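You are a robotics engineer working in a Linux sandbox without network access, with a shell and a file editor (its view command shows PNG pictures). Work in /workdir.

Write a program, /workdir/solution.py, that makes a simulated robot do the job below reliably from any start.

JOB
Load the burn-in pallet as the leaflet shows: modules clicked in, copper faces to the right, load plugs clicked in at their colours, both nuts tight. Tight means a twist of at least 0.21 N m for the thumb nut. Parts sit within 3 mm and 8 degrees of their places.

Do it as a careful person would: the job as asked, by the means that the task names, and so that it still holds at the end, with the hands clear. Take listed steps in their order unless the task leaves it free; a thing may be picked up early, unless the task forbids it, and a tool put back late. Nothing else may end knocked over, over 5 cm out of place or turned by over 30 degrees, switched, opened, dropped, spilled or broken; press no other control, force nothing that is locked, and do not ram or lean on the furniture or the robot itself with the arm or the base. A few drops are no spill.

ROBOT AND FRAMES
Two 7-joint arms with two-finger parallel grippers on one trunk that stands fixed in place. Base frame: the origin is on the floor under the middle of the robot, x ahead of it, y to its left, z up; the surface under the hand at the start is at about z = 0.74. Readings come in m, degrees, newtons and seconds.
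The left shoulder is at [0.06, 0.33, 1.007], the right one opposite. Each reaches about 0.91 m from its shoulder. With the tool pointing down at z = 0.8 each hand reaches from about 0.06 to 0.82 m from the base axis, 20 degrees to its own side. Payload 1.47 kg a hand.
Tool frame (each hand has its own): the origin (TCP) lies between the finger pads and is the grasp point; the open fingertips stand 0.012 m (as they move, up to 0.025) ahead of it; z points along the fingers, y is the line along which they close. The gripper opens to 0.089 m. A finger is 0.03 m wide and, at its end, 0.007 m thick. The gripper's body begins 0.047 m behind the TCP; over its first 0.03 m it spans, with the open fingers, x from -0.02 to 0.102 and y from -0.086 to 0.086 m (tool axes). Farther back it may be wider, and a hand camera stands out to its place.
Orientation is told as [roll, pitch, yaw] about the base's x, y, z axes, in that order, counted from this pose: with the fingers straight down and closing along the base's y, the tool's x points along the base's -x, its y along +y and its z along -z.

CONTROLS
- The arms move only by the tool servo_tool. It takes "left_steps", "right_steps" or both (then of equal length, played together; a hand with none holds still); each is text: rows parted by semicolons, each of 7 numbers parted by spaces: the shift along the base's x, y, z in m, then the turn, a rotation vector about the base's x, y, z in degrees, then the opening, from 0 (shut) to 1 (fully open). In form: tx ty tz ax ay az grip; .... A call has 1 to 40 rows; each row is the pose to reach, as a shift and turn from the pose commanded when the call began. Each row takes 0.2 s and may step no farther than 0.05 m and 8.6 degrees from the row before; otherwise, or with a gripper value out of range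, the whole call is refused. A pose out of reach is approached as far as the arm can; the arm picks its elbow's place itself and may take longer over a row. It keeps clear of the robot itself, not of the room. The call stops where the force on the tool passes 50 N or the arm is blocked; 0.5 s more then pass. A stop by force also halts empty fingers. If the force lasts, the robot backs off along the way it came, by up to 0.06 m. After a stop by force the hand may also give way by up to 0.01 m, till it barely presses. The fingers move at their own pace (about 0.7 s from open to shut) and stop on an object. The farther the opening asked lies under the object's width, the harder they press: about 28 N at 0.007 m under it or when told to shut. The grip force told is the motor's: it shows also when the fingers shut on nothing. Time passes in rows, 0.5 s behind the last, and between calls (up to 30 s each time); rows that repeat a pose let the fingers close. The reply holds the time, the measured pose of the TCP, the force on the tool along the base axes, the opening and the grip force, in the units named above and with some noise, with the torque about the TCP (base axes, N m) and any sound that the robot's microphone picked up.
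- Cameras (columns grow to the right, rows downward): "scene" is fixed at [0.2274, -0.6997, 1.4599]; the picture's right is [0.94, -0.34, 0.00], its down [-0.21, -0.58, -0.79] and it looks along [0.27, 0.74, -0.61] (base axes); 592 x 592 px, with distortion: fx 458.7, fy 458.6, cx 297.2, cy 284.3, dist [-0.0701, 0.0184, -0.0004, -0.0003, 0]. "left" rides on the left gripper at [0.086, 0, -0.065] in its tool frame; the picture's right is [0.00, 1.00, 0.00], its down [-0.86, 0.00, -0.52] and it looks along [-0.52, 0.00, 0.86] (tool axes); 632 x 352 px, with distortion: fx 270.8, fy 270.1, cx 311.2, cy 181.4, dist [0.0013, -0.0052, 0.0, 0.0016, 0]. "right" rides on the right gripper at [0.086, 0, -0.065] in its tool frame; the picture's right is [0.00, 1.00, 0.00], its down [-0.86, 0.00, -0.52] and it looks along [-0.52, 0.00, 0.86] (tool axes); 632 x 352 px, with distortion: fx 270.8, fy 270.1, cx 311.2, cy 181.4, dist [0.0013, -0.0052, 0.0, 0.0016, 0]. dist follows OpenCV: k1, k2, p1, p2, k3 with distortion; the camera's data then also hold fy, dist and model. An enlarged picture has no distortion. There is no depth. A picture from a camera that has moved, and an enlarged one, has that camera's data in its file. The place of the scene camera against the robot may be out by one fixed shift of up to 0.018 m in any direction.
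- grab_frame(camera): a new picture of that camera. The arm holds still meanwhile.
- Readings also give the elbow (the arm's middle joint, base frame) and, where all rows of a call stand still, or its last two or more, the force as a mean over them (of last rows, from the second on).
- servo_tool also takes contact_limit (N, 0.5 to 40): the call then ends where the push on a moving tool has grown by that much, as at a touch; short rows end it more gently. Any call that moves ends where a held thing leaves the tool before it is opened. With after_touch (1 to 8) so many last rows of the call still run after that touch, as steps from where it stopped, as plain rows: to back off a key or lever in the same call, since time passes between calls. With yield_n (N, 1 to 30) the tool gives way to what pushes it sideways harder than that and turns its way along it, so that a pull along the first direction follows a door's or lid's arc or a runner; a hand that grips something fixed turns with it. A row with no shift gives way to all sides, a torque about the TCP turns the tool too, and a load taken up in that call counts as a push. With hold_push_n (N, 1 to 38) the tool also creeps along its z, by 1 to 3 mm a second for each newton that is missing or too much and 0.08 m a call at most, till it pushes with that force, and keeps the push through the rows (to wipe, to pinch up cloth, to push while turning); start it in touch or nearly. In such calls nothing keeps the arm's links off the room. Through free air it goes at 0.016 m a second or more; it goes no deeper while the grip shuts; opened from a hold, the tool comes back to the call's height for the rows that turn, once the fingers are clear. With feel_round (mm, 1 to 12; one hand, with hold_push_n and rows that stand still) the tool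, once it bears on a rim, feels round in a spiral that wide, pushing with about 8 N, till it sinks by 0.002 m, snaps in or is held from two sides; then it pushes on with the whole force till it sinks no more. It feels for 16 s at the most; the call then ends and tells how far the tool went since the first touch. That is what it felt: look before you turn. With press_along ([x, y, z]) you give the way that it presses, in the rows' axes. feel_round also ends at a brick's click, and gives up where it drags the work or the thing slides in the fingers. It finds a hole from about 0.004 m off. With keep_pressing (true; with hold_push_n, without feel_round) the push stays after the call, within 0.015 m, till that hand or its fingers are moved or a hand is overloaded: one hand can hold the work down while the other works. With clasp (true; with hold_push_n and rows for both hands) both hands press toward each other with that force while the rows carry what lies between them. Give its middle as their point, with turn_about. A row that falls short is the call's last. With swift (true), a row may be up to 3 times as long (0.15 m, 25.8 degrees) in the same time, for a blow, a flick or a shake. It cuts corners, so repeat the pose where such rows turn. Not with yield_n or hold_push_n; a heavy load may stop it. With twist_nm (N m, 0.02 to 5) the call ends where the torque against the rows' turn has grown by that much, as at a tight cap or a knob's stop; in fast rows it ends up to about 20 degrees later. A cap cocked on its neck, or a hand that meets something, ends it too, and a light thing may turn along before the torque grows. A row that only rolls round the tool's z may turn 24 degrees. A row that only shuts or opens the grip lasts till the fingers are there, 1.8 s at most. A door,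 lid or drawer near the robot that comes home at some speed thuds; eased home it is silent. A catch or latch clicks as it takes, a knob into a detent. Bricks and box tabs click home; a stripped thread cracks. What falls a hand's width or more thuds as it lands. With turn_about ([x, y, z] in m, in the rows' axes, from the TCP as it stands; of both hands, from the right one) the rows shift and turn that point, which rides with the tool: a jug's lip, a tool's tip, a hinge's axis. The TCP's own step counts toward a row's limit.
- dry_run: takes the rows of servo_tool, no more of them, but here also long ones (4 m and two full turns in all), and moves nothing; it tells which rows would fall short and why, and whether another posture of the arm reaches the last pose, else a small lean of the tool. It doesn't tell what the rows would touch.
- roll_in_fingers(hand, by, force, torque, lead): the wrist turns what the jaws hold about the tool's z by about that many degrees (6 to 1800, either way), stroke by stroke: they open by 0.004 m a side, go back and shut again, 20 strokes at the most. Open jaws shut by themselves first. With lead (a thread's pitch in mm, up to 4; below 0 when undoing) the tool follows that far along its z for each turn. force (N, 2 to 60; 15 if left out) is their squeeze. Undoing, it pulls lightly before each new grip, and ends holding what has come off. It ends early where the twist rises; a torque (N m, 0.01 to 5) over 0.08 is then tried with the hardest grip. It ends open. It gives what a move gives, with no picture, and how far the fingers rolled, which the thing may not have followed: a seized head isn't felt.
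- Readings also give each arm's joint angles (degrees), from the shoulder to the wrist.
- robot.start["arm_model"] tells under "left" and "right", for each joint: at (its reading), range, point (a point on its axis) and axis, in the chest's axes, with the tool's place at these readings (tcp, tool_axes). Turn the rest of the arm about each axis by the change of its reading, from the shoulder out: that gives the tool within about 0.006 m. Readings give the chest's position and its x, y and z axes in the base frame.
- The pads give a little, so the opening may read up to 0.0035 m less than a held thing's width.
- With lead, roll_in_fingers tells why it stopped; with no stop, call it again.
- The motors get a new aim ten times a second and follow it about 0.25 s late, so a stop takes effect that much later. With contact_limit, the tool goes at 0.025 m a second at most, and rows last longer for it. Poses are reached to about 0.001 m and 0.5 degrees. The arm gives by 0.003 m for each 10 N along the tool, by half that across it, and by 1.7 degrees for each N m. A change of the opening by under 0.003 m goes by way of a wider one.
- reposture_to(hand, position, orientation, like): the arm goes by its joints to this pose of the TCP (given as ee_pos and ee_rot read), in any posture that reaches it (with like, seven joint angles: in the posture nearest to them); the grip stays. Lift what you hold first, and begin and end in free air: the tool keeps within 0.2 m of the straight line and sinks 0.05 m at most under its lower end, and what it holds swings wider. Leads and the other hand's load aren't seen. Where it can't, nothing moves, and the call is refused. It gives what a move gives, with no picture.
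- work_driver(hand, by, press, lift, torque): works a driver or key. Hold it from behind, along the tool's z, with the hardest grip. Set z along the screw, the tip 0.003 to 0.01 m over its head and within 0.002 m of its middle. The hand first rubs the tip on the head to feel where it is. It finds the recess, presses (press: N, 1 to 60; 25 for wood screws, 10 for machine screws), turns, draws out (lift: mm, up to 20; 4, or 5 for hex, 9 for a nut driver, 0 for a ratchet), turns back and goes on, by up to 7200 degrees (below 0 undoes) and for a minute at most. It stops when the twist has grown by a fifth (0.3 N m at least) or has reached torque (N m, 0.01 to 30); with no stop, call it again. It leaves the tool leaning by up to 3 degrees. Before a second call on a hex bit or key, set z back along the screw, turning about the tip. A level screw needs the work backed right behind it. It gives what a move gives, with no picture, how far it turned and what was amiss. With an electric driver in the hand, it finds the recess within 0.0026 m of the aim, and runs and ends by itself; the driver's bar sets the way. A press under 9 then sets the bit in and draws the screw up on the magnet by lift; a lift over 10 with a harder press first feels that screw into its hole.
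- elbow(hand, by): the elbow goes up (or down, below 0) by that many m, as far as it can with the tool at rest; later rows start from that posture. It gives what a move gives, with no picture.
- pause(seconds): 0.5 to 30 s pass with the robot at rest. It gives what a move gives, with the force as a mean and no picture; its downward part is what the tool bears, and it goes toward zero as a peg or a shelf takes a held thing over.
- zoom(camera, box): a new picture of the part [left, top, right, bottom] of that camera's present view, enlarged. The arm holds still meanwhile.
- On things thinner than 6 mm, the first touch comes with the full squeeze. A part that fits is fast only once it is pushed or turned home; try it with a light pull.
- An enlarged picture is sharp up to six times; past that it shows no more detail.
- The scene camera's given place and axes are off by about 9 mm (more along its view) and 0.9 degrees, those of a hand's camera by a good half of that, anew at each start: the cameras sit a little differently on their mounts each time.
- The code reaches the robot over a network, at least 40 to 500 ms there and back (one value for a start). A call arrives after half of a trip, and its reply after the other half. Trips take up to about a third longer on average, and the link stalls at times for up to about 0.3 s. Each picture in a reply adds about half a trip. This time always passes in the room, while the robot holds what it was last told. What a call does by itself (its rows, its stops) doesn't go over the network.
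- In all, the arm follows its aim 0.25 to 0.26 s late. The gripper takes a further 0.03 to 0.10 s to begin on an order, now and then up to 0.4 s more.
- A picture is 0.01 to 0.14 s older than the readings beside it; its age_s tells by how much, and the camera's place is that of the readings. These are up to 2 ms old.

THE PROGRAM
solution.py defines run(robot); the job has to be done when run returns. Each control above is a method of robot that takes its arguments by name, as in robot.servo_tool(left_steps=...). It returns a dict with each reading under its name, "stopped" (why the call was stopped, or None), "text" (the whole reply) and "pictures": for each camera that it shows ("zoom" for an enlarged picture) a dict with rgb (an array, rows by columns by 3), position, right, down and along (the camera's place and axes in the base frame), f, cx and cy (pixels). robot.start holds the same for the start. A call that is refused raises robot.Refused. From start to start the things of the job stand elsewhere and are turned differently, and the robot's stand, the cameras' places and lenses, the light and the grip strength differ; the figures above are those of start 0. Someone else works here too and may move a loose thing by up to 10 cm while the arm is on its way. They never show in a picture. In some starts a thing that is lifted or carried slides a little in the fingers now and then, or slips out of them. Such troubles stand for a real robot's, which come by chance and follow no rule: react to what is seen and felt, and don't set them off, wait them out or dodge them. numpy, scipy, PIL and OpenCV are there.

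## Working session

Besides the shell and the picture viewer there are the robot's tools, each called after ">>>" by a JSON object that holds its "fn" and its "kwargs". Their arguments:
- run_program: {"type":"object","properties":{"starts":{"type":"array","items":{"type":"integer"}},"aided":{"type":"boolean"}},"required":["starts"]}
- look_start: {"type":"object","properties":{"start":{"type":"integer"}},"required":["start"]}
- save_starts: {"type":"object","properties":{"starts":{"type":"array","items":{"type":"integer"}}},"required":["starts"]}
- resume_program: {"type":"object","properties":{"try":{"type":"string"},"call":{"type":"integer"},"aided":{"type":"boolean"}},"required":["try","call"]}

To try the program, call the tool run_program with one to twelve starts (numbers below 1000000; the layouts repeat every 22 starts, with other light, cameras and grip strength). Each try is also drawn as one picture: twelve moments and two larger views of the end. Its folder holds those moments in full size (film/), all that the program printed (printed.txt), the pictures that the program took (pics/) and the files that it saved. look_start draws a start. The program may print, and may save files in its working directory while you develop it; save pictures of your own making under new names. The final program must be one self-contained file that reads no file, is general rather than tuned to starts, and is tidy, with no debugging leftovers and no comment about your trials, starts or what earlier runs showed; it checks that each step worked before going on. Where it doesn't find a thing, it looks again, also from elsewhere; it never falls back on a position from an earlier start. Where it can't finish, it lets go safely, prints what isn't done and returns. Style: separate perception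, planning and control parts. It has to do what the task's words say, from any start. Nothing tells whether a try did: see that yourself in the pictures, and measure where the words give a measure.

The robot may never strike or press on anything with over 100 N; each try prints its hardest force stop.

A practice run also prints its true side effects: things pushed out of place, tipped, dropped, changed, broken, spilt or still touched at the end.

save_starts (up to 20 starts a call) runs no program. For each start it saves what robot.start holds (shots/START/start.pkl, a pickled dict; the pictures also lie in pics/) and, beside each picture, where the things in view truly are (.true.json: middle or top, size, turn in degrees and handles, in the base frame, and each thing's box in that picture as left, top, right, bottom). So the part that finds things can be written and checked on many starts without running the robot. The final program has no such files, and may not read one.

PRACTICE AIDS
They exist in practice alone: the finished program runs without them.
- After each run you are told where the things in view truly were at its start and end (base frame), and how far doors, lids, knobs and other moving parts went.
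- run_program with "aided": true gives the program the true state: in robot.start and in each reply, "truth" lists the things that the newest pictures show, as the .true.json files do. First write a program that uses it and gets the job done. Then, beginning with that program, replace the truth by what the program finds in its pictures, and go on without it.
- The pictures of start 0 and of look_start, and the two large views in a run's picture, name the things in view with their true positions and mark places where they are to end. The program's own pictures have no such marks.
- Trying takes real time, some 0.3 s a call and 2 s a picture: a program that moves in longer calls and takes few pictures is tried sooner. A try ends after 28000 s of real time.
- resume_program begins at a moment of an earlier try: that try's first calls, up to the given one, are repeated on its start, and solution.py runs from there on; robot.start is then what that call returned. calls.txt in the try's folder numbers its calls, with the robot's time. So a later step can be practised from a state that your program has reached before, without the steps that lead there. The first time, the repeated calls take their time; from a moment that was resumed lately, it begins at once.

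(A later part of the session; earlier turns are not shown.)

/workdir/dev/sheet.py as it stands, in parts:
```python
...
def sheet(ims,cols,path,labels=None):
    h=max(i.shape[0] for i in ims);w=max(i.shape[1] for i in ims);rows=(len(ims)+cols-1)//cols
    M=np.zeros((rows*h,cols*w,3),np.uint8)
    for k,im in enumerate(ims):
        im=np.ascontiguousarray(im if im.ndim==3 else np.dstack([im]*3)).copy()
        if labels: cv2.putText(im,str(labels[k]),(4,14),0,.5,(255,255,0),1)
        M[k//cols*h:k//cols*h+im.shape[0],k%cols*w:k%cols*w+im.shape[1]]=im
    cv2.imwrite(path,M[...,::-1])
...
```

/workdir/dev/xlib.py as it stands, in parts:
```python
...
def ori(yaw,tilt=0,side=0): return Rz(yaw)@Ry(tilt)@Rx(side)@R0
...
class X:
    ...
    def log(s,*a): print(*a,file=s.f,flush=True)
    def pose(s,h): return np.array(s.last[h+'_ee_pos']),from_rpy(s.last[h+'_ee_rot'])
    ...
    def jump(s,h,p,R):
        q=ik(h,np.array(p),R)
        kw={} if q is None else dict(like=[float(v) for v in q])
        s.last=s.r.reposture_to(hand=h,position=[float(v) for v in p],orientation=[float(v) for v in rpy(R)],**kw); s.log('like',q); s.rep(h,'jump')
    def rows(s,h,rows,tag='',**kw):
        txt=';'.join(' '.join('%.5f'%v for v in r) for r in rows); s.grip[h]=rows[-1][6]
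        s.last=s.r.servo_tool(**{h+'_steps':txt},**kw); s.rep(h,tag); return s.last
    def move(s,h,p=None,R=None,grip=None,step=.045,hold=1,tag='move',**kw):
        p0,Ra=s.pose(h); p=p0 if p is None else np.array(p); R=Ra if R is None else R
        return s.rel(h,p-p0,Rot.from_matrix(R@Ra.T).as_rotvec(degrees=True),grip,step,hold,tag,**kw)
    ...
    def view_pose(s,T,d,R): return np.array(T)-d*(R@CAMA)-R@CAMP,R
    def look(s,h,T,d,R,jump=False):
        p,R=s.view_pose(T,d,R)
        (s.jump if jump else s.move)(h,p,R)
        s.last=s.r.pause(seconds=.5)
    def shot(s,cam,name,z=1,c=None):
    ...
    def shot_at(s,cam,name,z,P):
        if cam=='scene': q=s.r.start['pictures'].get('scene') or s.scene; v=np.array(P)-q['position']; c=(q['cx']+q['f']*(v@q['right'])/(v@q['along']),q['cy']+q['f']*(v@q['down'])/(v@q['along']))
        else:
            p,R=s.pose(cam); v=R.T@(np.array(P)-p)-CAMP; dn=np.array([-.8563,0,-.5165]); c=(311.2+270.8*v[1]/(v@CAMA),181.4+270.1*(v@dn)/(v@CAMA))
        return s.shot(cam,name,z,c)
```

View /tmp/m.png

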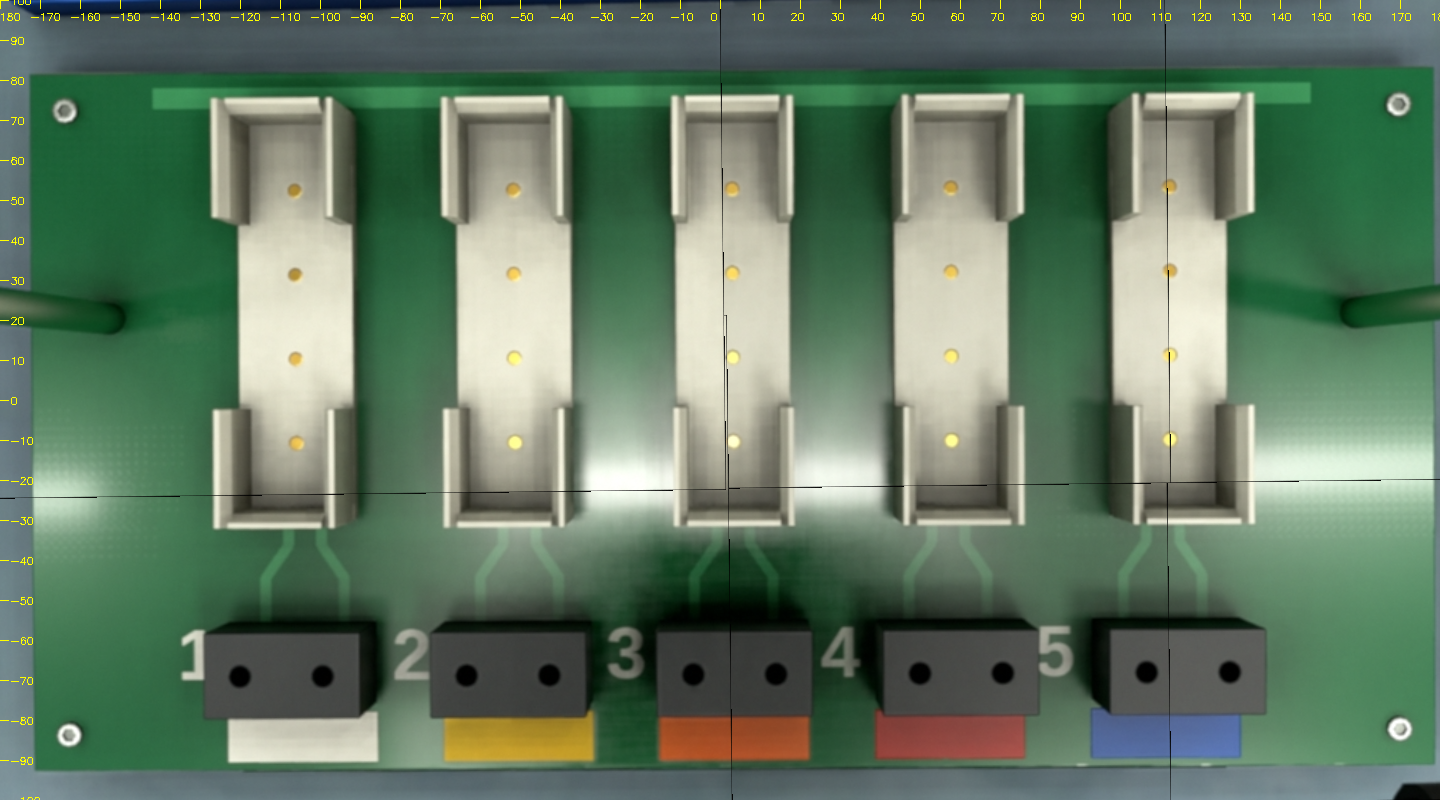

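```bash
cd /workdir; mkdir -p src; cat > src/10_geometry.py <<'EOF'
# =============================================================================
# Geometry
# =============================================================================

X_AXIS, Y_AXIS, Z_AXIS = np.eye(3)
MM = 1e-3


def unit(v):
    v = np.asarray(v, float)
    return v / np.maximum(np.linalg.norm(v, axis=-1, keepdims=True), 1e-12)


def turn(axis, degrees):
    """Rotation matrix about an axis."""
    return Rotation.from_rotvec(unit(axis) * np.radians(degrees)).as_matrix()


def rotation_vector(matrix):
    return Rotation.from_matrix(matrix).as_rotvec(degrees=True)


def wrap(degrees):
    return (degrees + 180.0) % 360.0 - 180.0


class Pose:
    """A rigid transform: rotation R, then shift p."""

    def __init__(self, p=(0.0, 0.0, 0.0), R=None):
        self.p = np.array(p, float)
        self.R = np.eye(3) if R is None else np.array(R, float)

    def __mul__(self, other):
        return Pose(self.R @ other.p + self.p, self.R @ other.R)

    def __call__(self, points):
        return np.asarray(points, float) @ self.R.T + self.p

    def inverse(self):
        return Pose(-self.R.T @ self.p, self.R.T)

    def shifted(self, shift):
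        return Pose(self.p + shift, self.R)

    def raised(self, height):
        return self.shifted(height * Z_AXIS)

    def turned(self, rotation, about=None):
        """This pose after a rotation in the parent frame about a point (its own origin by default)."""
        about = self.p if about is None else about
        return Pose(about + rotation @ (self.p - about), rotation @ self.R)

    def nudged(self, twist):
        """This pose after a small shift and turn (radians) about its origin, in the parent frame."""
        return self.turned(Rotation.from_rotvec(twist[3:]).as_matrix()).shifted(twist[:3])

    def gap(self, other):
        """Distance and angle in degrees to another pose."""
        return np.linalg.norm(self.p - other.p), np.linalg.norm(rotation_vector(other.R @ self.R.T))

    @property
    def yaw(self):
        return np.degrees(np.arctan2(self.R[1, 0], self.R[0, 0]))


def flat_pose(x, y, z, yaw=0.0):
    return Pose((x, y, z), turn(Z_AXIS, yaw))


def hidden_by_boxes(points, eye, boxes):
    """Which points are hidden from the eye by axis-aligned boxes (an array of low and high corners)."""
    if len(boxes) == 0 or len(points) == 0:
        return np.zeros(len(points), bool)
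    ray = eye - points
    ray = np.where(np.abs(ray) < 1e-9, 1e-9, ray)[:, None, :]
    a = (boxes[None, :, 0] - points[:, None]) / ray
    b = (boxes[None, :, 1] - points[:, None]) / ray
    enter = np.minimum(a, b).max(axis=2)
    leave = np.maximum(a, b).min(axis=2)
    return ((enter < leave) & (leave > 0) & (enter < 1)).any(axis=1)
EOF
cat > src/20_shapes.py <<'EOF'
class Shape:
    """What a thing looks like: solid boxes, and points along the edges that a camera can see.

    Sizes are given in mm and kept in m. Each edge point has a tangent, a direction across the
    edge, the normals of the two faces that meet there, a rounding radius, and a contrast: +1 if
    it gets brighter across the edge, -1 if darker, 0 if that depends on the light.
    """

    def __init__(self, spacing=2.0):
        self.spacing = spacing
        self.rows = []
        self.solids = []

    def _add(self, points, tangents, across, face_a, face_b, contrast, radius):
        n = len(points)
        columns = [np.asarray(points) * MM] + [np.broadcast_to(v, (n, 3)) for v in (tangents, across, face_a, face_b)]
        self.rows.append(np.hstack(columns + [np.full((n, 1), contrast), np.full((n, 1), radius * MM)]))

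    def line(self, a, b, across, face_a, face_b=None, contrast=0, radius=0.0):
        a, b = np.array(a, float), np.array(b, float)
        n = max(1, int(round(np.linalg.norm(b - a) / self.spacing)))
        points = a + np.outer((np.arange(n) + 0.5) / n, b - a)
        self._add(points, unit(b - a), across, face_a, face_a if face_b is None else face_b, contrast, radius)

    def rectangle(self, centre, u, v, contrast=0):
        """A flat patch with half sides u and v, facing along u x v."""
        centre, u, v = (np.array(w, float) for w in (centre, u, v))
        face = unit(np.cross(u, v))
        for out, along in ((u, v), (-u, v), (v, u), (-v, u)):
            self.line(centre + out - along, centre + out + along, unit(out), face, contrast=contrast)

    def circle(self, centre, radius, face=Z_AXIS, contrast=0, rim=False):
        """A flat disc or hole, or with rim the edge of a cylinder's end."""
        n = max(12, int(2 * np.pi * radius / self.spacing))
        u = unit(np.cross(face, (0.3, 0.5, 0.8)))
        angles = 2 * np.pi * np.arange(n) / n
        out = np.outer(np.cos(angles), u) + np.outer(np.sin(angles), np.cross(face, u))
        self._add(np.array(centre) + radius * out, np.cross(face, out), out, face, out if rim else face, contrast, 0.0)

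    def rod(self, a, b, radius, contrast=0):
        """The two outlines of a cylinder's side."""
        for side in (1, -1):
            self.line(a, b, np.zeros(3), np.zeros(3), contrast=contrast, radius=side * radius)

    def solid(self, low, high):
        self.solids.append((np.array(low) * MM + 0.15 * MM, np.array(high) * MM - 0.15 * MM))

    def box(self, low, high, radius=0.0, contrast=0, bottom=True):
        """A solid box with its edges; rounded edges show only as outlines."""
        self.solid(np.array(low) + 0.6 * radius, np.array(high) - 0.6 * radius)
        ends = np.array([np.array(low) + radius, np.array(high) - radius], float)
        for k in range(3):
            i, j = (k + 1) % 3, (k + 2) % 3
            for side_i, side_j in itertools.product((0, 1), repeat=2):
                face_i, face_j = np.eye(3)[i] * (2 * side_i - 1), np.eye(3)[j] * (2 * side_j - 1)
                if not bottom and min(face_i[2], face_j[2]) < 0:
                    continue
                a, b = ends.copy()
                a[i] = b[i] = ends[side_i, i]
                a[j] = b[j] = ends[side_j, j]
                self.line(a, b, unit(face_i + face_j), face_i, face_j, contrast, radius)

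    def finish(self):
        table = np.vstack(self.rows)
        self.points, self.tangents, self.across, self.face_a, self.face_b = np.split(table[:, :15], 5, axis=1)
        self.contrast, self.radius = table[:, 15], table[:, 16]
        self.solids = np.array(self.solids)
        return self

    def seen_from(self, eye):
        """The edge points that an eye (in the shape's frame) sees: points, tangents, across, contrast."""
        sight = unit(eye - self.points)
        a, b = (sight * self.face_a).sum(axis=1), (sight * self.face_b).sum(axis=1)
        is_rod = ~self.face_a.any(axis=1)
        outline = unit(np.cross(self.tangents, sight))
        outline *= np.where(is_rod, np.sign(self.radius), np.sign((outline * self.across).sum(axis=1)))[:, None]
        rounded = self.radius != 0
        points = self.points + np.abs(self.radius)[:, None] * outline
        across = np.where(rounded[:, None], outline, self.across)
        keep = np.where(rounded, is_rod | (a * b < 0), np.maximum(a, b) > 0.15)
        keep &= np.abs((sight * self.tangents).sum(axis=1)) < 0.96
        keep[keep] = ~hidden_by_boxes(points[keep], eye, self.solids)
        return points[keep], self.tangents[keep], across[keep], self.contrast[keep]
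EOF
cat > dev/ba.py <<'EOF'
"""Bundle adjustment with free dimensions (development)."""
import sys,itertools,pickle,cv2,numpy as np
from scipy.spatial.transform import Rotation
from scipy.optimize import least_squares
from scipy import ndimage
np.set_printoptions(precision=4,suppress=True,linewidth=200)
exec(open('/workdir/src/10_geometry.py').read()); exec(open('/workdir/src/20_shapes.py').read())
R0=np.diag([-1.,1,-1])
NOM=Pose([.086,0,-.065],np.c_[[0,1,0],[-.8563,0,-.5165],[-.5165,0,.8563]])
def cam_given(s,src):
    if src=='cam':
        C=np.c_[s['right'],s['down'],s['along']];u,_,v=np.linalg.svd(C);return Pose(s['position'],u@v)
    r=s['reading'];h=s['cam'];return Pose(r[h+'_ee_pos'],Rotation.from_euler('xyz',r[h+'_ee_rot'],degrees=True).as_matrix()@R0)*NOM
def proj(s,C,P,fs=0):
    v=(P-C.p)@C.R; return np.c_[s['cx']+s['f']*(1+fs)*v[:,0]/v[:,2],s['cy']+s['f']*(1+fs)*v[:,1]/v[:,2]]
def search(img,uv,n,con,reach):
    o=np.arange(-reach-3,reach+3.01,.5);t=n[:,::-1]*[-1,1];prof=0
    for k in (-1.,0,1.):
        q=(uv+k*t)[:,None]+o[None,:,None]*n[:,None];prof=prof+cv2.remap(img,q[...,0].astype('f4'),q[...,1].astype('f4'),cv2.INTER_LINEAR,borderMode=cv2.BORDER_REPLICATE)/3
    d=ndimage.gaussian_filter1d(prof,1.8,axis=1,order=1)*2
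    s=np.where(con[:,None]!=0,np.maximum(0,con[:,None]*d.mean(2)),np.sqrt((d**2).mean(2)))
    pk=np.zeros_like(s,bool);pk[:,1:-1]=(s[:,1:-1]>s[:,:-2])&(s[:,1:-1]>=s[:,2:]);pk&=np.abs(o)<=reach
    sc=np.where(pk,s/(s+4)*np.exp(-.5*(o/reach)**2),0);i=np.clip(sc.argmax(1),1,len(o)-2);r=np.arange(len(i))
    a,b,c=s[r,i-1],s[r,i],s[r,i+1]
    off=o[i]+.5*np.clip(.5*(a-c)/np.minimum(a-2*b+c,-1e-6),-1,1)
    return off,np.where(sc[r,i]>0,b*b/(b*b+9),0)
def adjust(shots,build,dims,free,pose,mount,src='cam',fit_mount=True,fit_f=False,reaches=(6,4,3,2,1.5,1,1),pose_free=(0,1,2,5),verbose=True):
    """mount: 7 numbers. dims: dict. Numeric Jacobians by dims on the same sample points."""
    dims=dict(dims);mount=np.array(mount,float)
    for rm in reaches:
        sh=build(dims);D=[]
        for k in free:
            s2=build({**dims,k:dims[k]+1e-4});assert len(s2.points)==len(sh.points),k
            D.append(s2)
        J=[];res=[];W=[];per=[]
        for s in shots:
            C=cam_given(s,src)*Pose().nudged(mount[:6]);eye=pose.inverse()(C.p)
            P,T,A,con=sh.seen_from(eye);X=pose(P);uv=proj(s,C,X,mount[6]);z=(X-C.p)@C.R[:,2]
            t=unit(proj(s,C,pose(P+1e-4*T),mount[6])-uv);n=t[:,::-1]*[-1,1]
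            n*=np.sign(((proj(s,C,pose(P+1e-4*A),mount[6])-uv)*n).sum(1)+1e-12)[:,None]
            H,Wd=s['rgb'].shape[:2];ok=(uv[:,0]>4)&(uv[:,0]<Wd-5)&(uv[:,1]>4)&(uv[:,1]<H-5)&(z>0)
            if ok.sum()<5: per.append((0,0));continue
            px=s['f']/np.median(z[ok])*1e-3;reach=max(2.,rm*px)
            off,w=search(s['rgb'].astype('f4'),uv[ok],n[ok],con[ok],reach)
            f=lambda uv2:((uv2-uv)*n).sum(1)[ok]
            cols=[]
            for i in pose_free: cols.append(f(proj(s,C,pose.nudged(np.eye(6)[i]*1e-6)(P),mount[6]))/1e-6)
            for i in range(6): cols.append(f(proj(s,C*Pose().nudged(np.eye(6)[i]*1e-6),X,mount[6]))/1e-6*fit_mount)
            cols.append(f(proj(s,C,X,mount[6]+1e-6))/1e-6*fit_f)
            for s2 in D:
                P2=s2.seen_from(eye)[0];cols.append(f(proj(s,C,pose(P2),mount[6]))/1e-4 if len(P2)==len(P) else np.zeros(ok.sum()))
            J.append(np.array(cols).T/px);res.append(off/px);W.append(w);per.append((round(float(np.median(np.abs(off[w>.3])))/px,3),int((w>.3).sum())))
            s['_dbg']=(uv[ok],n[ok],off,w)
        J=np.vstack(J);res=np.hstack(res);W=np.hstack(W);x=np.zeros(J.shape[1])
        for it in range(10):
            w=W/(1+((res-J@x)/(.25*rm))**2)
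            x=np.linalg.solve((J*w[:,None]).T@J+np.eye(len(x))*.05,(J*w[:,None]).T@res)
        tw=np.zeros(6);k=len(pose_free);tw[list(pose_free)]=x[:k];pose=pose.nudged(tw);mount+=x[k:k+7]
        for i,kk in enumerate(free): dims[kk]+=x[k+7+i]
    if verbose:
        print('pose',pose.p,rotation_vector(pose.R),'mount mm',mount[:3]*1e3,'deg',np.degrees(mount[3:6]),'f',mount[6]);print({k:round(float(dims[k]),2) for k in free});print(per)
    return dims,pose,mount
def overlay(s,scale=1):
    im=cv2.resize(s['rgb'],None,fx=scale,fy=scale,interpolation=cv2.INTER_CUBIC)
    if '_dbg' in s:
        for (u,v),w in zip(s['_dbg'][0],s['_dbg'][3]): cv2.circle(im,(int(((u+.5)*scale-.5)*16),int(((v+.5)*scale-.5)*16)),14,(255,0,255) if w>.3 else (255,255,0),-1,cv2.LINE_AA,4)
    return im
EOF
cat > dev/fit_pallet.py <<'EOF'
import sys; sys.path.insert(0,'/workdir/dev')
from ba import *; from sheet import sheet
def build(d):
    g=type('D',(),d);s=Shape(3.013);zb=g.zb
    s.solid((-170,-85,0),(170,85,zb))
    s.rectangle((0,0,zb),(g.hx,0,0),(0,g.hy,0))
    for sx in (-1,1):
        for sy in (-1,1): s.circle((sx*g.scx,sy*g.scy,g.scz),g.scr,contrast=-1)
        s.rod((sx*g.stx,g.sty,zb+10),(sx*g.stx,g.sty,80),g.str_)
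        s.circle((sx*g.stx,g.sty,g.stz),g.st2)
    for i in range(-2,3):
        x=i*g.pitch
        s.solid((x-g.sw,g.sy-g.sd,zb),(x+g.sw,g.sy+g.sd,g.sz));s.rectangle((x,g.sy,g.sz),(g.sw,0,0),(0,g.sd,0))
        for k in (-1,1): s.circle((x+k*g.hp,g.sy,g.sz),g.hr,contrast=1)
        s.rectangle((x,g.ly,zb),(g.lw,0,0),(0,g.ld,0))
        for k in (-3,-1,1,3): s.circle((x,g.my+k*g.cp,g.cz),g.cr)
        for k in (-1,1):
            s.line((x+k*g.fw,g.my-20,g.fz),(x+k*g.fw,g.my+20,g.fz),k*X_AXIS,Z_AXIS,contrast=-1)
            for m in (-1,1):
                ys=sorted([g.my+m*g.w0,g.my+m*g.w1]);xs=sorted([x+k*(g.ww-3),x+k*g.ww])
                s.solid((xs[0],ys[0],zb),(xs[1],ys[1],g.wz))
                s.line((x+k*g.ww,ys[0],g.wz),(x+k*g.ww,ys[1],g.wz),k*X_AXIS,Z_AXIS,contrast=-1)
                s.line((x+k*g.wc,ys[0],g.wz),(x+k*g.wc,ys[1],g.wz),k*X_AXIS,Z_AXIS) if g.inner else 0
            ys=sorted([g.my+k*(g.w1-3),g.my+k*g.w1]);s.solid((x-g.ww,ys[0],zb),(x+g.ww,ys[1],g.wz))
            s.line((x-12,g.my+k*g.w1,g.wz),(x+12,g.my+k*g.w1,g.wz),k*Y_AXIS,Z_AXIS,contrast=-1)
    return s.finish()
D=dict(zb=10,hx=170,hy=85,scx=162,scy=76.5,scz=11,scr=3,stx=151,sty=25,str_=4,stz=106,st2=3.5,pitch=52.8,sw=18,sd=10,sy=-58,sz=26,hp=9.5,hr=2.5,ly=-77,lw=18,ld=6,my=25,cp=10,cz=13,cr=1.6,fw=13.8,fz=13,ww=13.8,w0=21,w1=48.5,wz=28,wc=11.7,inner=0)
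if __name__=='__main__':
  for run,p in (('004_start0',flat_pose(.604,.122,.74,-91)),('004_start3',flat_pose(.6,.125,.74,-93))):
    S=pickle.load(open(f'runs/{run}/shots.pkl','rb'));sh=[S[i] for i in (1,2,3,4,5,6,7,9,11,12,14,15,16)]
    d,p,m=adjust([S[i] for i in (1,9,11,14,15)],build,D,[],p,np.zeros(7),reaches=(10,8,6,6,4,4,3,3,2,2),pose_free=(0,1,5),verbose=True)
    free=[k for k in D if k not in ('zb','hx','inner','wc','w0')]
    d,p,m=adjust(sh,build,d,free,p,m,reaches=(3,3,2,2,1.5,1,1))
    for src in ('cam','tool'):
      for ff in (0,1):
        print(src,ff);adjust(sh,build,d,free,p,m,src=src,fit_f=ff,reaches=(1.5,1,1,.7))
    adjust(sh,build,d,free,p,m,reaches=(1,),verbose=False)
  sheet([overlay(S[i],1.5) for i in (2,11,12,16)],2,'/tmp/m.png')
EOF
time python3 dev/fit_pallet.py
```

```text
pose [0.6044 0.122  0.74  ] [ -0.      -0.     -91.3799] mount mm [-2.1799 -9.8381  7.4204] deg [-0.7465 -0.09    0.664 ] f 0.0
{}
[(np.float64(0.399), 1474), (np.float64(0.418), 1301), (np.float64(0.418), 1400), (np.float64(0.41), 1387), (np.float64(0.451), 1345)]
pose [0.6039 0.1217 0.7422] [ -0.      -0.     -91.0654] mount mm [-2.0466 -7.0082  5.5921] deg [-0.4215 -0.0897  0.3294] f 0.0
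{'hy': 84.44, 'scx': 161.35, 'scy': 75.65, 'scz': 10.71, 'scr': 2.85, 'stx': 151.01, 'sty': 25.27, 'str_': 3.89, 'stz': 103.01, 'st2': 3.02, 'pitch': 52.4, 'sw': 18.1, 'sd': 10.01, 'sy': -58.44, 'sz': 25.66, 'hp': 9.57, 'hr': 2.13, 'ly': -76.46, 'lw': 18.31, 'ld': 6.28, 'my': 25.23, 'cp': 10.11, 'cz': 14.11, 'cr': 1.53, 'fw': 13.76, 'fz': 13.59, 'ww': 14.04, 'w1': 49.3, 'wz': 30.17}
[(np.float64(0.143), 1518), (np.float64(0.203), 496), (np.float64(0.134), 446), (np.float64(0.182), 633), (np.float64(0.138), 512), (np.float64(0.189), 448), (np.float64(0.134), 406), (np.float64(0.176), 1292), (np.float64(0.177), 1453), (np.float64(0.269), 421), (np.float64(0.217), 1384), (np.float64(0.238), 1377), (np.float64(0.204), 208)]
cam 0
pose [0.6039 0.1217 0.7422] [ -0.      -0.     -91.0645] mount mm [-2.0342 -6.9288  5.5065] deg [-0.4096 -0.0906  0.3288] f 0.0
{'hy': 84.44, 'scx': 161.42, 'scy': 75.67, 'scz': 10.58, 'scr': 2.86, 'stx': 151.02, 'sty': 25.25, 'str_': 3.89, 'stz': 103.03, 'st2': 3.01, 'pitch': 52.41, 'sw': 18.1, 'sd': 10.03, 'sy': -58.46, 'sz': 25.63, 'hp': 9.57, 'hr': 2.11, 'ly': -76.48, 'lw': 18.31, 'ld': 6.28, 'my': 25.23, 'cp': 10.11, 'cz': 14.09, 'cr': 1.54, 'fw': 13.77, 'fz': 13.57, 'ww': 14.04, 'w1': 49.32, 'wz': 30.21}
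[(np.float64(0.143), 1519), (np.float64(0.2), 494), (np.float64(0.134), 446), (np.float64(0.181), 628), (np.float64(0.133), 512), (np.float64(0.184), 441), (np.float64(0.132), 405), (np.float64(0.177), 1292), (np.float64(0.174), 1453), (np.float64(0.267), 413), (np.float64(0.22), 1383), (np.float64(0.238), 1377), (np.float64(0.193), 204)]
cam 1
pose [0.6039 0.1217 0.7422] [ -0.      -0.     -91.0849] mount mm [-2.047  -6.9767  4.8824] deg [-0.4179 -0.0875  0.3488] f 0.0024174182966096923
{'hy': 84.43, 'scx': 161.39, 'scy': 75.65, 'scz': 10.57, 'scr': 2.86, 'stx': 151.07, 'sty': 25.27, 'str_': 3.9, 'stz': 103.12, 'st2': 3.01, 'pitch': 52.41, 'sw': 18.1, 'sd': 10.03, 'sy': -58.45, 'sz': 25.69, 'hp': 9.57, 'hr': 2.11, 'ly': -76.46, 'lw': 18.3, 'ld': 6.29, 'my': 25.24, 'cp': 10.11, 'cz': 14.13, 'cr': 1.54, 'fw': 13.77, 'fz': 13.59, 'ww': 14.05, 'w1': 49.32, 'wz': 30.24}
[(np.float64(0.139), 1518), (np.float64(0.205), 494), (np.float64(0.132), 446), (np.float64(0.183), 627), (np.float64(0.134), 510), (np.float64(0.186), 441), (np.float64(0.138), 405), (np.float64(0.182), 1291), (np.float64(0.175), 1454), (np.float64(0.291), 414), (np.float64(0.214), 1382), (np.float64(0.238), 1375), (np.float64(0.193), 205)]
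tool 0
pose [0.6042 0.1223 0.7438] [ -0.      -0.     -91.0153] mount mm [-2.3314 -7.489   5.2904] deg [-0.5092 -0.0289  0.343 ] f 0.0
{'hy': 84.38, 'scx': 161.31, 'scy': 75.61, 'scz': 10.75, 'scr': 2.89, 'stx': 151.23, 'sty': 25.33, 'str_': 3.85, 'stz': 102.56, 'st2': 3.04, 'pitch': 52.4, 'sw': 18.08, 'sd': 10.04, 'sy': -58.4, 'sz': 25.43, 'hp': 9.58, 'hr': 2.11, 'ly': -76.42, 'lw': 18.3, 'ld': 6.28, 'my': 25.3, 'cp': 10.1, 'cz': 14.0, 'cr': 1.55, 'fw': 13.73, 'fz': 13.55, 'ww': 13.98, 'w1': 49.31, 'wz': 30.16}
[(np.float64(0.147), 1519), (np.float64(0.2), 494), (np.float64(0.134), 446), (np.float64(0.169), 629), (np.float64(0.135), 512), (np.float64(0.164), 440), (np.float64(0.141), 406), (np.float64(0.233), 1292), (np.float64(0.165), 1452), (np.float64(0.162), 419), (np.float64(0.198), 1380), (np.float64(0.208), 1371), (np.float64(0.194), 203)]
tool 1
pose [0.6042 0.1223 0.7438] [ -0.      -0.     -91.0114] mount mm [-2.3365 -7.4955  4.7139] deg [-0.5115 -0.0271  0.3394] f 0.002067251550194884
{'hy': 84.37, 'scx': 161.29, 'scy': 75.6, 'scz': 10.76, 'scr': 2.89, 'stx': 151.3, 'sty': 25.34, 'str_': 3.85, 'stz': 102.61, 'st2': 3.02, 'pitch': 52.39, 'sw': 18.08, 'sd': 10.04, 'sy': -58.39, 'sz': 25.47, 'hp': 9.58, 'hr': 2.11, 'ly': -76.4, 'lw': 18.3, 'ld': 6.29, 'my': 25.3, 'cp': 10.09, 'cz': 14.03, 'cr': 1.55, 'fw': 13.73, 'fz': 13.57, 'ww': 13.99, 'w1': 49.32, 'wz': 30.18}
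[(np.float64(0.144), 1519), (np.float64(0.204), 494), (np.float64(0.134), 446), (np.float64(0.167), 629), (np.float64(0.136), 512), (np.float64(0.165), 440), (np.float64(0.145), 405), (np.float64(0.237), 1292), (np.float64(0.168), 1452), (np.float64(0.183), 419), (np.float64(0.2), 1381), (np.float64(0.2), 1369), (np.float64(0.192), 204)]
pose [0.5998 0.1253 0.74  ] [ -0.      -0.     -93.3397] mount mm [ 0.7755 -1.5615  1.2813] deg [-0.4793 -0.1632  0.4861] f 0.0
{}
[(np.float64(0.441), 1398), (np.float64(0.593), 1316), (np.float64(0.431), 1432), (np.float64(0.431), 1392), (np.float64(0.538), 1308)]
pose [0.5993 0.125  0.7432] [ -0.      -0.     -93.0453] mount mm [ 0.905   1.8452 -1.5199] deg [-0.1207 -0.1513  0.1681] f 0.0
{'hy': 84.5, 'scx': 161.47, 'scy': 75.7, 'scz': 10.37, 'scr': 2.79, 'stx': 151.14, 'sty': 25.26, 'str_': 3.87, 'stz': 102.72, 'st2': 3.0, 'pitch': 52.41, 'sw': 18.09, 'sd': 9.99, 'sy': -58.54, 'sz': 25.63, 'hp': 9.58, 'hr': 2.19, 'ly': -76.53, 'lw': 18.3, 'ld': 6.23, 'my': 25.2, 'cp': 10.09, 'cz': 14.16, 'cr': 1.53, 'fw': 13.72, 'fz': 13.5, 'ww': 14.0, 'w1': 49.25, 'wz': 29.95}
[(np.float64(0.138), 1465), (np.float64(0.176), 430), (np.float64(0.143), 442), (np.float64(0.176), 620), (np.float64(0.159), 568), (np.float64(0.173), 392), (np.float64(0.142), 434), (np.float64(0.163), 1302), (np.float64(0.146), 1455), (np.float64(0.291), 402), (np.float64(0.229), 1387), (np.float64(0.216), 1333), (np.float64(0.238), 236)]
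cam 0
pose [0.5993 0.125  0.7433] [ -0.      -0.     -93.0589] mount mm [ 0.9155  1.8457 -1.5689] deg [-0.1219 -0.1528  0.1825] f 0.0
{'hy': 84.5, 'scx': 161.52, 'scy': 75.7, 'scz': 10.29, 'scr': 2.8, 'stx': 151.16, 'sty': 25.24, 'str_': 3.87, 'stz': 102.71, 'st2': 2.99, 'pitch': 52.42, 'sw': 18.09, 'sd': 10.0, 'sy': -58.56, 'sz': 25.62, 'hp': 9.58, 'hr': 2.18, 'ly': -76.54, 'lw': 18.31, 'ld': 6.24, 'my': 25.22, 'cp': 10.09, 'cz': 14.13, 'cr': 1.55, 'fw': 13.74, 'fz': 13.45, 'ww': 14.0, 'w1': 49.24, 'wz': 29.99}
[(np.float64(0.137), 1465), (np.float64(0.171), 422), (np.float64(0.141), 442), (np.float64(0.168), 612), (np.float64(0.158), 568), (np.float64(0.17), 388), (np.float64(0.142), 434), (np.float64(0.164), 1302), (np.float64(0.147), 1455), (np.float64(0.29), 401), (np.float64(0.229), 1387), (np.float64(0.215), 1333), (np.float64(0.229), 236)]
cam 1
pose [0.5993 0.125  0.7432] [ -0.      -0.     -93.0617] mount mm [ 0.9174  1.8418 -1.7139] deg [-0.1226 -0.1528  0.1852] f 0.0005231103764932435
{'hy': 84.5, 'scx': 161.51, 'scy': 75.7, 'scz': 10.3, 'scr': 2.8, 'stx': 151.17, 'sty': 25.25, 'str_': 3.87, 'stz': 102.74, 'st2': 2.99, 'pitch': 52.42, 'sw': 18.09, 'sd': 10.0, 'sy': -58.56, 'sz': 25.64, 'hp': 9.58, 'hr': 2.18, 'ly': -76.54, 'lw': 18.31, 'ld': 6.24, 'my': 25.22, 'cp': 10.09, 'cz': 14.15, 'cr': 1.54, 'fw': 13.74, 'fz': 13.46, 'ww': 14.0, 'w1': 49.24, 'wz': 30.0}
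[(np.float64(0.137), 1465), (np.float64(0.176), 422), (np.float64(0.141), 442), (np.float64(0.168), 612), (np.float64(0.157), 567), (np.float64(0.168), 388), (np.float64(0.144), 433), (np.float64(0.164), 1302), (np.float64(0.144), 1455), (np.float64(0.293), 401), (np.float64(0.229), 1388), (np.float64(0.215), 1333), (np.float64(0.236), 236)]
tool 0
pose [0.6001 0.1249 0.743 ] [ -0.      -0.     -93.2362] mount mm [ 1.0407  0.5812 -0.4051] deg [-0.2091 -0.1923  0.3139] f 0.0
{'hy': 84.5, 'scx': 161.46, 'scy': 75.67, 'scz': 10.2, 'scr': 2.78, 'stx': 151.23, 'sty': 25.32, 'str_': 3.88, 'stz': 102.56, 'st2': 2.99, 'pitch': 52.49, 'sw': 18.12, 'sd': 10.02, 'sy': -58.56, 'sz': 25.42, 'hp': 9.58, 'hr': 2.17, 'ly': -76.53, 'lw': 18.33, 'ld': 6.25, 'my': 25.21, 'cp': 10.11, 'cz': 13.95, 'cr': 1.56, 'fw': 13.76, 'fz': 12.94, 'ww': 14.01, 'w1': 49.32, 'wz': 29.53}
[(np.float64(0.141), 1463), (np.float64(0.184), 422), (np.float64(0.139), 441), (np.float64(0.18), 610), (np.float64(0.152), 566), (np.float64(0.165), 390), (np.float64(0.13), 434), (np.float64(0.202), 1303), (np.float64(0.136), 1453), (np.float64(0.347), 401), (np.float64(0.204), 1392), (np.float64(0.37), 1330), (np.float64(0.165), 233)]
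tool 1
pose [0.6001 0.1249 0.743 ] [ -0.     -0.    -93.233] mount mm [ 1.0443  0.594  -0.1533] deg [-0.2071 -0.1935  0.3108] f -0.000940882040702389
{'hy': 84.5, 'scx': 161.49, 'scy': 75.68, 'scz': 10.17, 'scr': 2.77, 'stx': 151.22, 'sty': 25.31, 'str_': 3.87, 'stz': 102.52, 'st2': 2.99, 'pitch': 52.49, 'sw': 18.12, 'sd': 10.02, 'sy': -58.56, 'sz': 25.4, 'hp': 9.58, 'hr': 2.17, 'ly': -76.54, 'lw': 18.33, 'ld': 6.25, 'my': 25.21, 'cp': 10.11, 'cz': 13.94, 'cr': 1.56, 'fw': 13.76, 'fz': 12.93, 'ww': 14.0, 'w1': 49.32, 'wz': 29.52}
[(np.float64(0.142), 1463), (np.float64(0.185), 421), (np.float64(0.137), 441), (np.float64(0.181), 610), (np.float64(0.156), 566), (np.float64(0.165), 390), (np.float64(0.127), 434), (np.float64(0.204), 1303), (np.float64(0.141), 1454), (np.float64(0.339), 401), (np.float64(0.202), 1391), (np.float64(0.369), 1329), (np.float64(0.158), 233)]
real	4m41.474s
user	4m46.598s
sys	0m1.344s
```

```bash
cd /workdir; python3 - <<'EOF'
import re
s=open('src/10_geometry.py').read()
i=s.index('def hidden_by_boxes')
s=s[:i]+'''def hidden_by_boxes(points, eye, boxes):
    """Which points are hidden from the eye by axis-aligned boxes (an array of low and high corners)."""
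    enter, leave = np.zeros((len(boxes), len(points))), np.ones((len(boxes), len(points)))
    for k in range(3 if len(boxes) else 0):
        ray = eye[k] - points[:, k]
        slope = 1.0 / np.where(np.abs(ray) < 1e-9, 1e-9, ray)
        a, b = (boxes[:, 0, k, None] - points[:, k]) * slope, (boxes[:, 1, k, None] - points[:, k]) * slope
        enter, leave = np.maximum(enter, np.minimum(a, b)), np.minimum(leave, np.maximum(a, b))
    return (enter < leave).any(axis=0)
'''
open('src/10_geometry.py','w').write(s)
s=open('src/20_shapes.py').read()
s=s.replace("        return points[keep], self.tangents[keep]","        self._keep, self._all = keep, points\n        return points[keep], self.tangents[keep]")
open('dev/shapes_dev.py','w').write(s)
s=open('dev/ba.py').read()
s=s.replace("src/20_shapes.py","dev/shapes_dev.py")
s=s.replace("D.append(s2)","s2.solids=s2.solids[:0];D.append(s2)")
s=s.replace("P2=s2.seen_from(eye)[0];","(s2.seen_from(eye) if s2.radius.any() and not np.array_equal(s2.radius,sh.radius) else None);P2=s2._all[sh._keep] if not np.array_equal(s2.radius,sh.radius) else P+(s2.points-sh.points)[sh._keep];")
s=s.replace("per.append((round(float(np.median(np.abs(off[w>.3])))/px,3),int((w>.3).sum())))","per.append(round(float(np.median(np.abs(off[w>.3]))/px),2))").replace("per.append((0,0))","per.append(0)")
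s=s.replace("import sys,","import os;os.environ['OPENBLAS_NUM_THREADS']='1'\nimport sys,")
open('dev/ba.py','w').write(s)
s=open('dev/fit_pallet.py').read()
s=s[:s.index("if __name__")]+'''D.update(hx=169,hy=84,scx=160,scy=75,scz=10.5,scr=2.8,stx=150,sty=25,str_=3.85,stz=102,st2=3,pitch=52,sz=25.5,hr=2.15,ly=-76,lw=18.1,ld=6.1,cz=14,cr=1.5,fw=13.6,fz=13.4,ww=13.9,w1=48.9,wz=29.8)
if __name__=='__main__':
  for run,p in (('004_start0',flat_pose(.604,.122,.74,-91)),('004_start3',flat_pose(.6,.125,.74,-93))):
    S=pickle.load(open(f'runs/{run}/shots.pkl','rb'));sh=[S[i] for i in (1,2,3,4,5,6,7,9,11,12,14,15,16)]
    big=[S[i] for i in (1,9,11,14,15)]
    d,p,m=adjust(big,build,D,[],p,np.zeros(7),reaches=(10,8,6,6,4,4,3,3,2,2,1,1),pose_free=(0,1,2,5))
    free=['scz','str_','stz','st2','sz','sw','sd','cz','fw','fz','ww','w1','wz','hx','hy','lw','ld']
    d,p,m=adjust(sh,build,d,free,p,m,reaches=(1.5,1,1))
    for src in ('cam','tool'):
        print(src);_,p2,m2=adjust(big,build,d,[],p,m,src=src,reaches=(1.5,1,1,1),pose_free=range(6))
        for s in big:
            _,p3,_=adjust([s],build,d,[],p2,m2,src=src,fit_mount=False,reaches=(1,1),pose_free=range(6),verbose=False)
            print('    ',(p3.p-p2.p)*1e3,rotation_vector(p3.R@p2.R.T))
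    adjust(sh,build,d,[],p,m,reaches=(1,),verbose=False)
  sheet([overlay(S[i],1.5) for i in (2,11,12,16)],2,'/tmp/m.png')
'''
open('dev/fit_pallet.py','w').write(s)
EOF
time python3 dev/fit_pallet.py
```

```text
pose [0.6039 0.1217 0.7424] [ -0.      -0.     -91.2769] mount mm [-1.9592 -7.0227  7.6317] deg [-0.4501 -0.0828  0.5479] f 0.0
{}
[0.18, 0.21, 0.23, 0.24, 0.21]
pose [0.604  0.1217 0.7421] [ -0.      -0.     -91.0405] mount mm [-2.054  -6.9921  7.9637] deg [-0.4267 -0.0833  0.3037] f 0.0
{'scz': 11.08, 'str_': 3.84, 'stz': 102.22, 'st2': 3.02, 'sz': 25.58, 'sw': 17.95, 'sd': 9.94, 'cz': 14.14, 'fw': 13.65, 'fz': 13.63, 'ww': 13.92, 'w1': 48.92, 'wz': 30.04, 'hx': 168.73, 'hy': 83.83, 'lw': 18.17, 'ld': 6.2}
[0.15, 0.2, 0.15, 0.17, 0.15, 0.17, 0.13, 0.18, 0.2, 0.25, 0.21, 0.24, 0.2]
cam
pose [0.6039 0.1217 0.7423] [ -0.0306   0.043  -91.1369] mount mm [-2.0586 -6.9767  7.6638] deg [-0.4471 -0.0655  0.4047] f 0.0
{}
[0.15, 0.18, 0.19, 0.21, 0.21]
     [-0.0181 -0.0446  0.2826] [0.0222 0.0585 0.0106]
     [ 0.0047 -0.0657 -0.1318] [-0.0477  0.0327 -0.0213]
     [ 0.1366  0.2394 -0.185 ] [-0.0503 -0.0642 -0.0255]
     [ 0.1678 -0.0382  0.0737] [ 0.0101 -0.0105 -0.0135]
     [-0.2546 -0.0203 -0.1981] [-0.0616  0.0355  0.0106]
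tool
pose [0.6043 0.1223 0.7439] [ -0.0255   0.0099 -91.0867] mount mm [-2.4878 -7.2788  7.3213] deg [-0.5041  0.0166  0.4208] f 0.0
{}
[0.16, 0.24, 0.19, 0.19, 0.2]
     [-0.0766 -0.0092  0.3001] [-0.0483  0.0726  0.0206]
     [-0.2085  0.1999 -0.0738] [0.0246 0.1376 0.0233]
     [ 0.149  -0.1085 -0.1168] [ 0.0355 -0.1017 -0.042 ]
     [ 0.0936 -0.0369 -0.0578] [ 0.0205  0.0077 -0.0212]
     [ 0.036  -0.0263 -0.3458] [-0.0363 -0.0279  0.0092]
pose [0.5992 0.125  0.7436] [ -0.      -0.     -93.1534] mount mm [0.8679 1.9869 0.4049] deg [-0.1291 -0.1336  0.2814] f 0.0
{}
[0.15, 0.2, 0.17, 0.24, 0.21]
pose [0.5992 0.125  0.7433] [ -0.      -0.     -93.0389] mount mm [0.8775 1.8236 0.901 ] deg [-0.1288 -0.1464  0.1613] f 0.0
{'scz': 10.78, 'str_': 3.83, 'stz': 102.0, 'st2': 2.98, 'sz': 25.54, 'sw': 17.93, 'sd': 9.91, 'cz': 14.15, 'fw': 13.61, 'fz': 13.47, 'ww': 13.87, 'w1': 48.85, 'wz': 29.81, 'hx': 168.65, 'hy': 83.84, 'lw': 18.15, 'ld': 6.16}
[0.14, 0.2, 0.15, 0.19, 0.15, 0.17, 0.12, 0.16, 0.17, 0.26, 0.25, 0.21, 0.23]
cam
pose [0.5992 0.125  0.7436] [  0.0002  -0.0102 -93.0649] mount mm [0.7819 2.0142 0.5015] deg [-0.128  -0.1173  0.1906] f 0.0
{}
[0.14, 0.17, 0.15, 0.22, 0.2]
     [-0.0603 -0.0572  0.2327] [0.0311 0.0286 0.0172]
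     [-0.1292 -0.0306  0.004 ] [-0.0118 -0.0519 -0.0253]
     [ 0.1151  0.0642 -0.0726] [-0.0086 -0.0371 -0.0069]
     [ 0.1953  0.0148 -0.2189] [ 0.0544 -0.0278 -0.0271]
     [-0.0733  0.0944  0.0444] [-0.0079  0.0019  0.0043]
tool
pose [0.6001 0.1249 0.7431] [  0.0191   0.1094 -93.3948] mount mm [1.2637 0.567  1.9846] deg [-0.2519 -0.2258  0.4675] f 0.0
{}
[0.14, 0.19, 0.19, 0.18, 0.33]
     [-0.0741 -0.0565  0.2115] [0.0666 0.0741 0.0172]
     [-0.0127 -0.0814 -0.2223] [-0.0799 -0.0456 -0.066 ]
     [ 0.3056  0.1512 -0.0931] [ 0.0091 -0.1635 -0.0182]
     [-0.0739 -0.0936 -0.0608] [ 0.0064 -0.0304  0.0397]
     [-0.169   0.3647  0.0295] [-0.1209 -0.0384  0.063 ]
real	0m12.233s
user	0m10.683s
sys	0m1.288s
```

View /tmp/m.png

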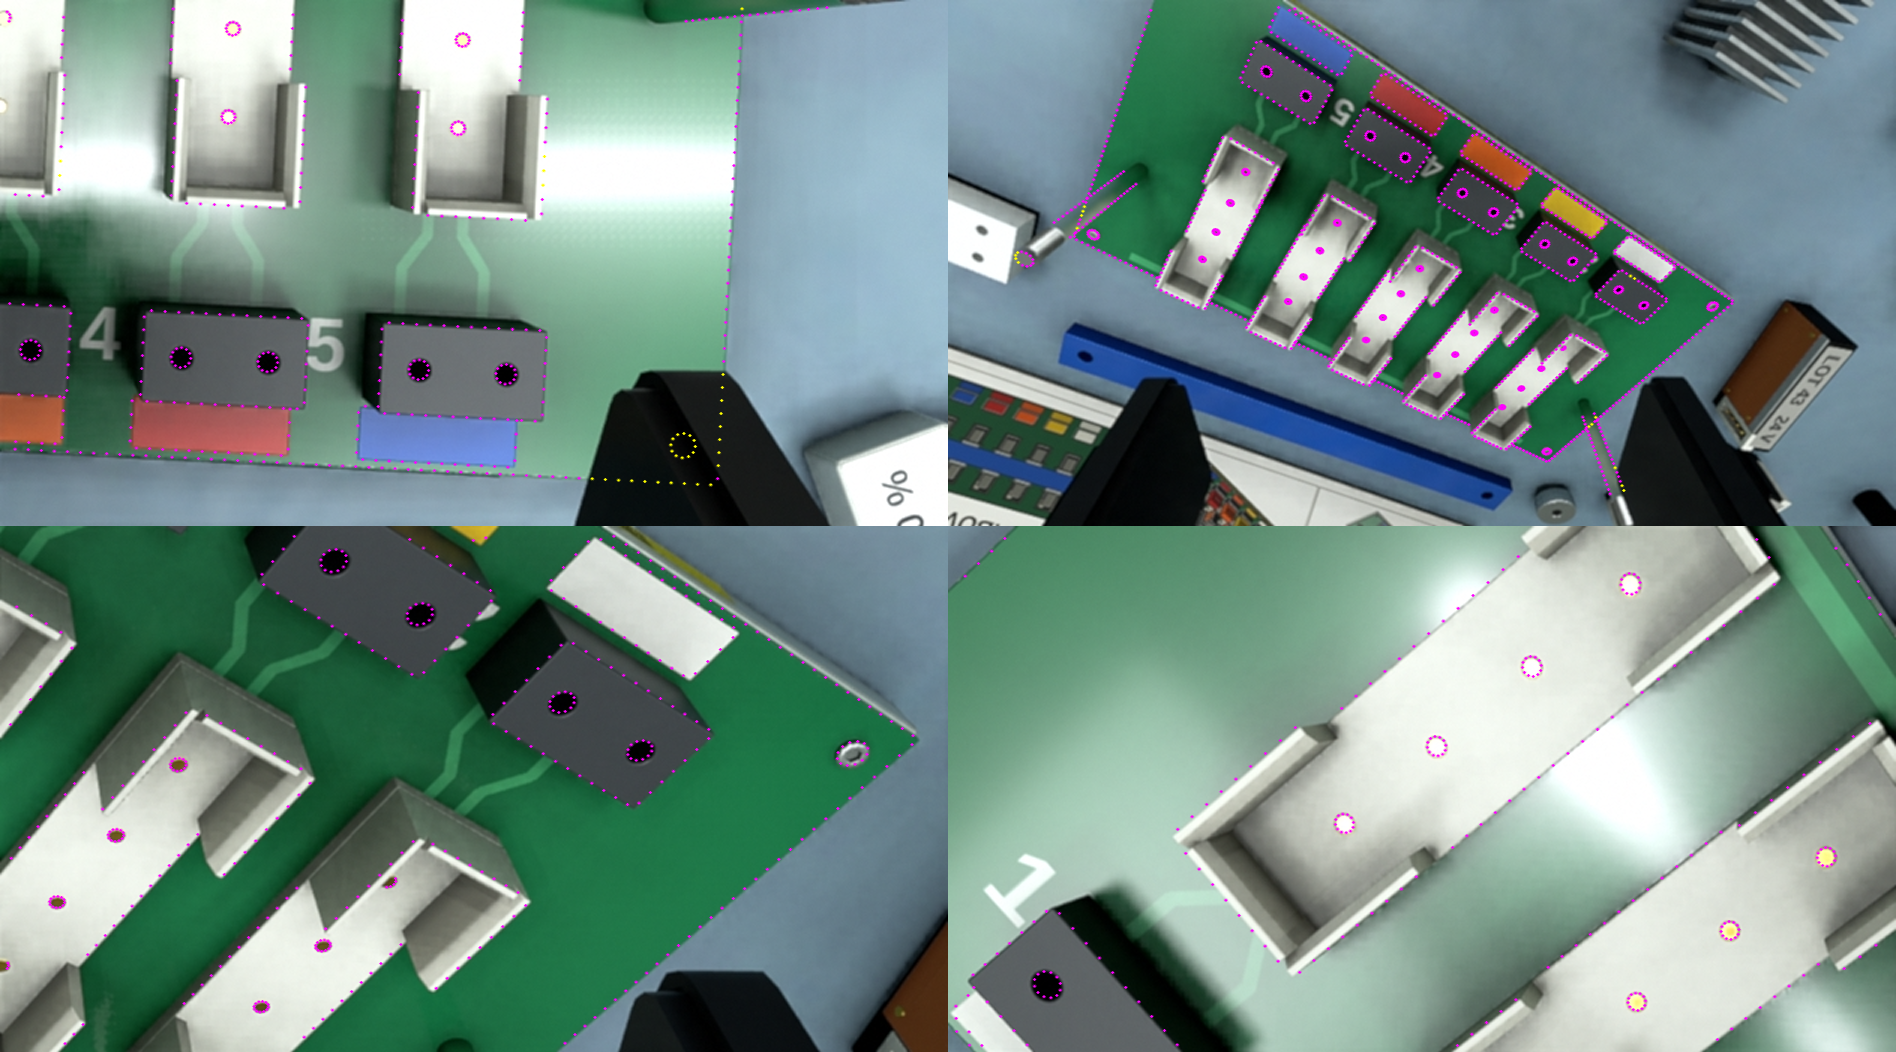

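```bash
cd /workdir && cat > solution.py <<'EOF'
import sys; sys.path.insert(0,'/workdir/dev')
from xlib import *
def run(robot):
    x=X(robot); x.log(time.time())
    T={}
    for t in robot.start['truth']: T.setdefault(t['name'],[]).append(t)
    P=np.array(T['burn-in pallet'][0]['centre']); P[2]=.752; P+=[-.04,-.05,0]
    x.jump('left',[.4,.5,1.05],ori(180,10))
    x.jump('right',*x.view_pose(P,.3,ori(215,31)))
    for yaw,t,d in ((215,31,.3),(300,5,.27),(215,-10,.24),(130,5,.27)):
        x.look('right',P,d,ori(yaw,t)); x.shot('right','cal',1.1)
    N=np.array([.605,-.205,.746])
    for yaw,t in ((130,-20),(200,31)):
        x.look('right',N,.17,ori(yaw,t)); x.shot('right','nut',4); x.shot('right','nutw',1.01)
    K=np.array([.68,-.17,.76])
    for yaw,t in ((200,-10),(110,0),(180,31)):
        x.look('right',K,.22,ori(yaw,t)); x.shot('right','rack',1.6)
    Y=np.array(T['yellow load plug'][0]['centre'])
    for yaw,t in ((172,31),(172,-15),(90,-15),(40,0)):
        x.look('right',Y,.18,ori(yaw,t)); x.shot('right','plug',3.5)
    H=np.array(T['heat sink'][1]['centre']); a=T['heat sink'][1]['yaw']
    for yaw,t in ((a+270,-20),(a+270,25),(a+360,-15),(a+400,-15)):
        x.look('right',H,.19,ori(yaw,t)); x.shot('right','sink',2.5)
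    x.move('right',[.45,-.25,1.0],ori(150,0))
    x.jump('right',[.5,-.2,1.0],ori(90,-50))
    x.jump('left',[.5,.12,.9],ori(180,0))
    for yaw,w in ((180,.089),(180,.03),(90,.03),(90,.089),(90,0.0),(45,.05)):
        x.move('left',[.5,.12,.9],ori(yaw,0),grip=w/.089,hold=4); x.last=robot.pause(seconds=.5)
        x.shot_at('right','grip',1.01,[.5,.12,.95]); x.shot_at('right','grip',2.5,[.5,.12,.93]); x.shot('left','own',1.01)
    x.move('left',[.5,.3,1.0],ori(150,0),grip=1)
    x.jump('right',[.4,-.5,1.05],ori(180,10))
    P+=[0,.1,0]
    for yaw,t,d in ((160,31,.3),(245,5,.27),(160,-10,.24),(75,5,.27)):
        x.look('left',P,d,ori(yaw,t)); x.shot('left','cal',1.1)
    M=np.array(T['power module'][1]['centre'])
    for yaw,t in ((87,-15),(130,0),(177,31),(177,-15),(267,-15)):
        x.look('left',M,.2,ori(yaw,t)); x.shot('left','mod',2.5)
    M=np.array(T['long sleeve'][0]['centre'])
    for yaw,t in ((200,-15),(200,31),(110,0)):
        x.look('left',M,.2,ori(yaw,t)); x.shot('left','sleeve',2.5)
    M=np.array(T['locking bar'][0]['centre'])
    for yaw,t in ((180,31),(120,20)):
        x.look('left',M,.22,ori(yaw,t)); x.shot('left','bar',1.01); x.shot_at('left','bar',5,M+[0,.15,0])
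    x.look('left',P+[.06,.1,.07],.17,ori(150,-10)); x.shot_at('left','stud',4,[.632,.271,.835])
    x.move('left',[.65,.15,1.1],ori(180,55)); x.last=robot.pause(seconds=.5); x.shot('left','leaflet',1.01)
    x.move('left',[.6,.35,1.1],ori(150,50)); x.last=robot.pause(seconds=.5); x.shot('left','leaflet',1.01)
    x.log(time.time())
EOF
```

```text
(no output)
```

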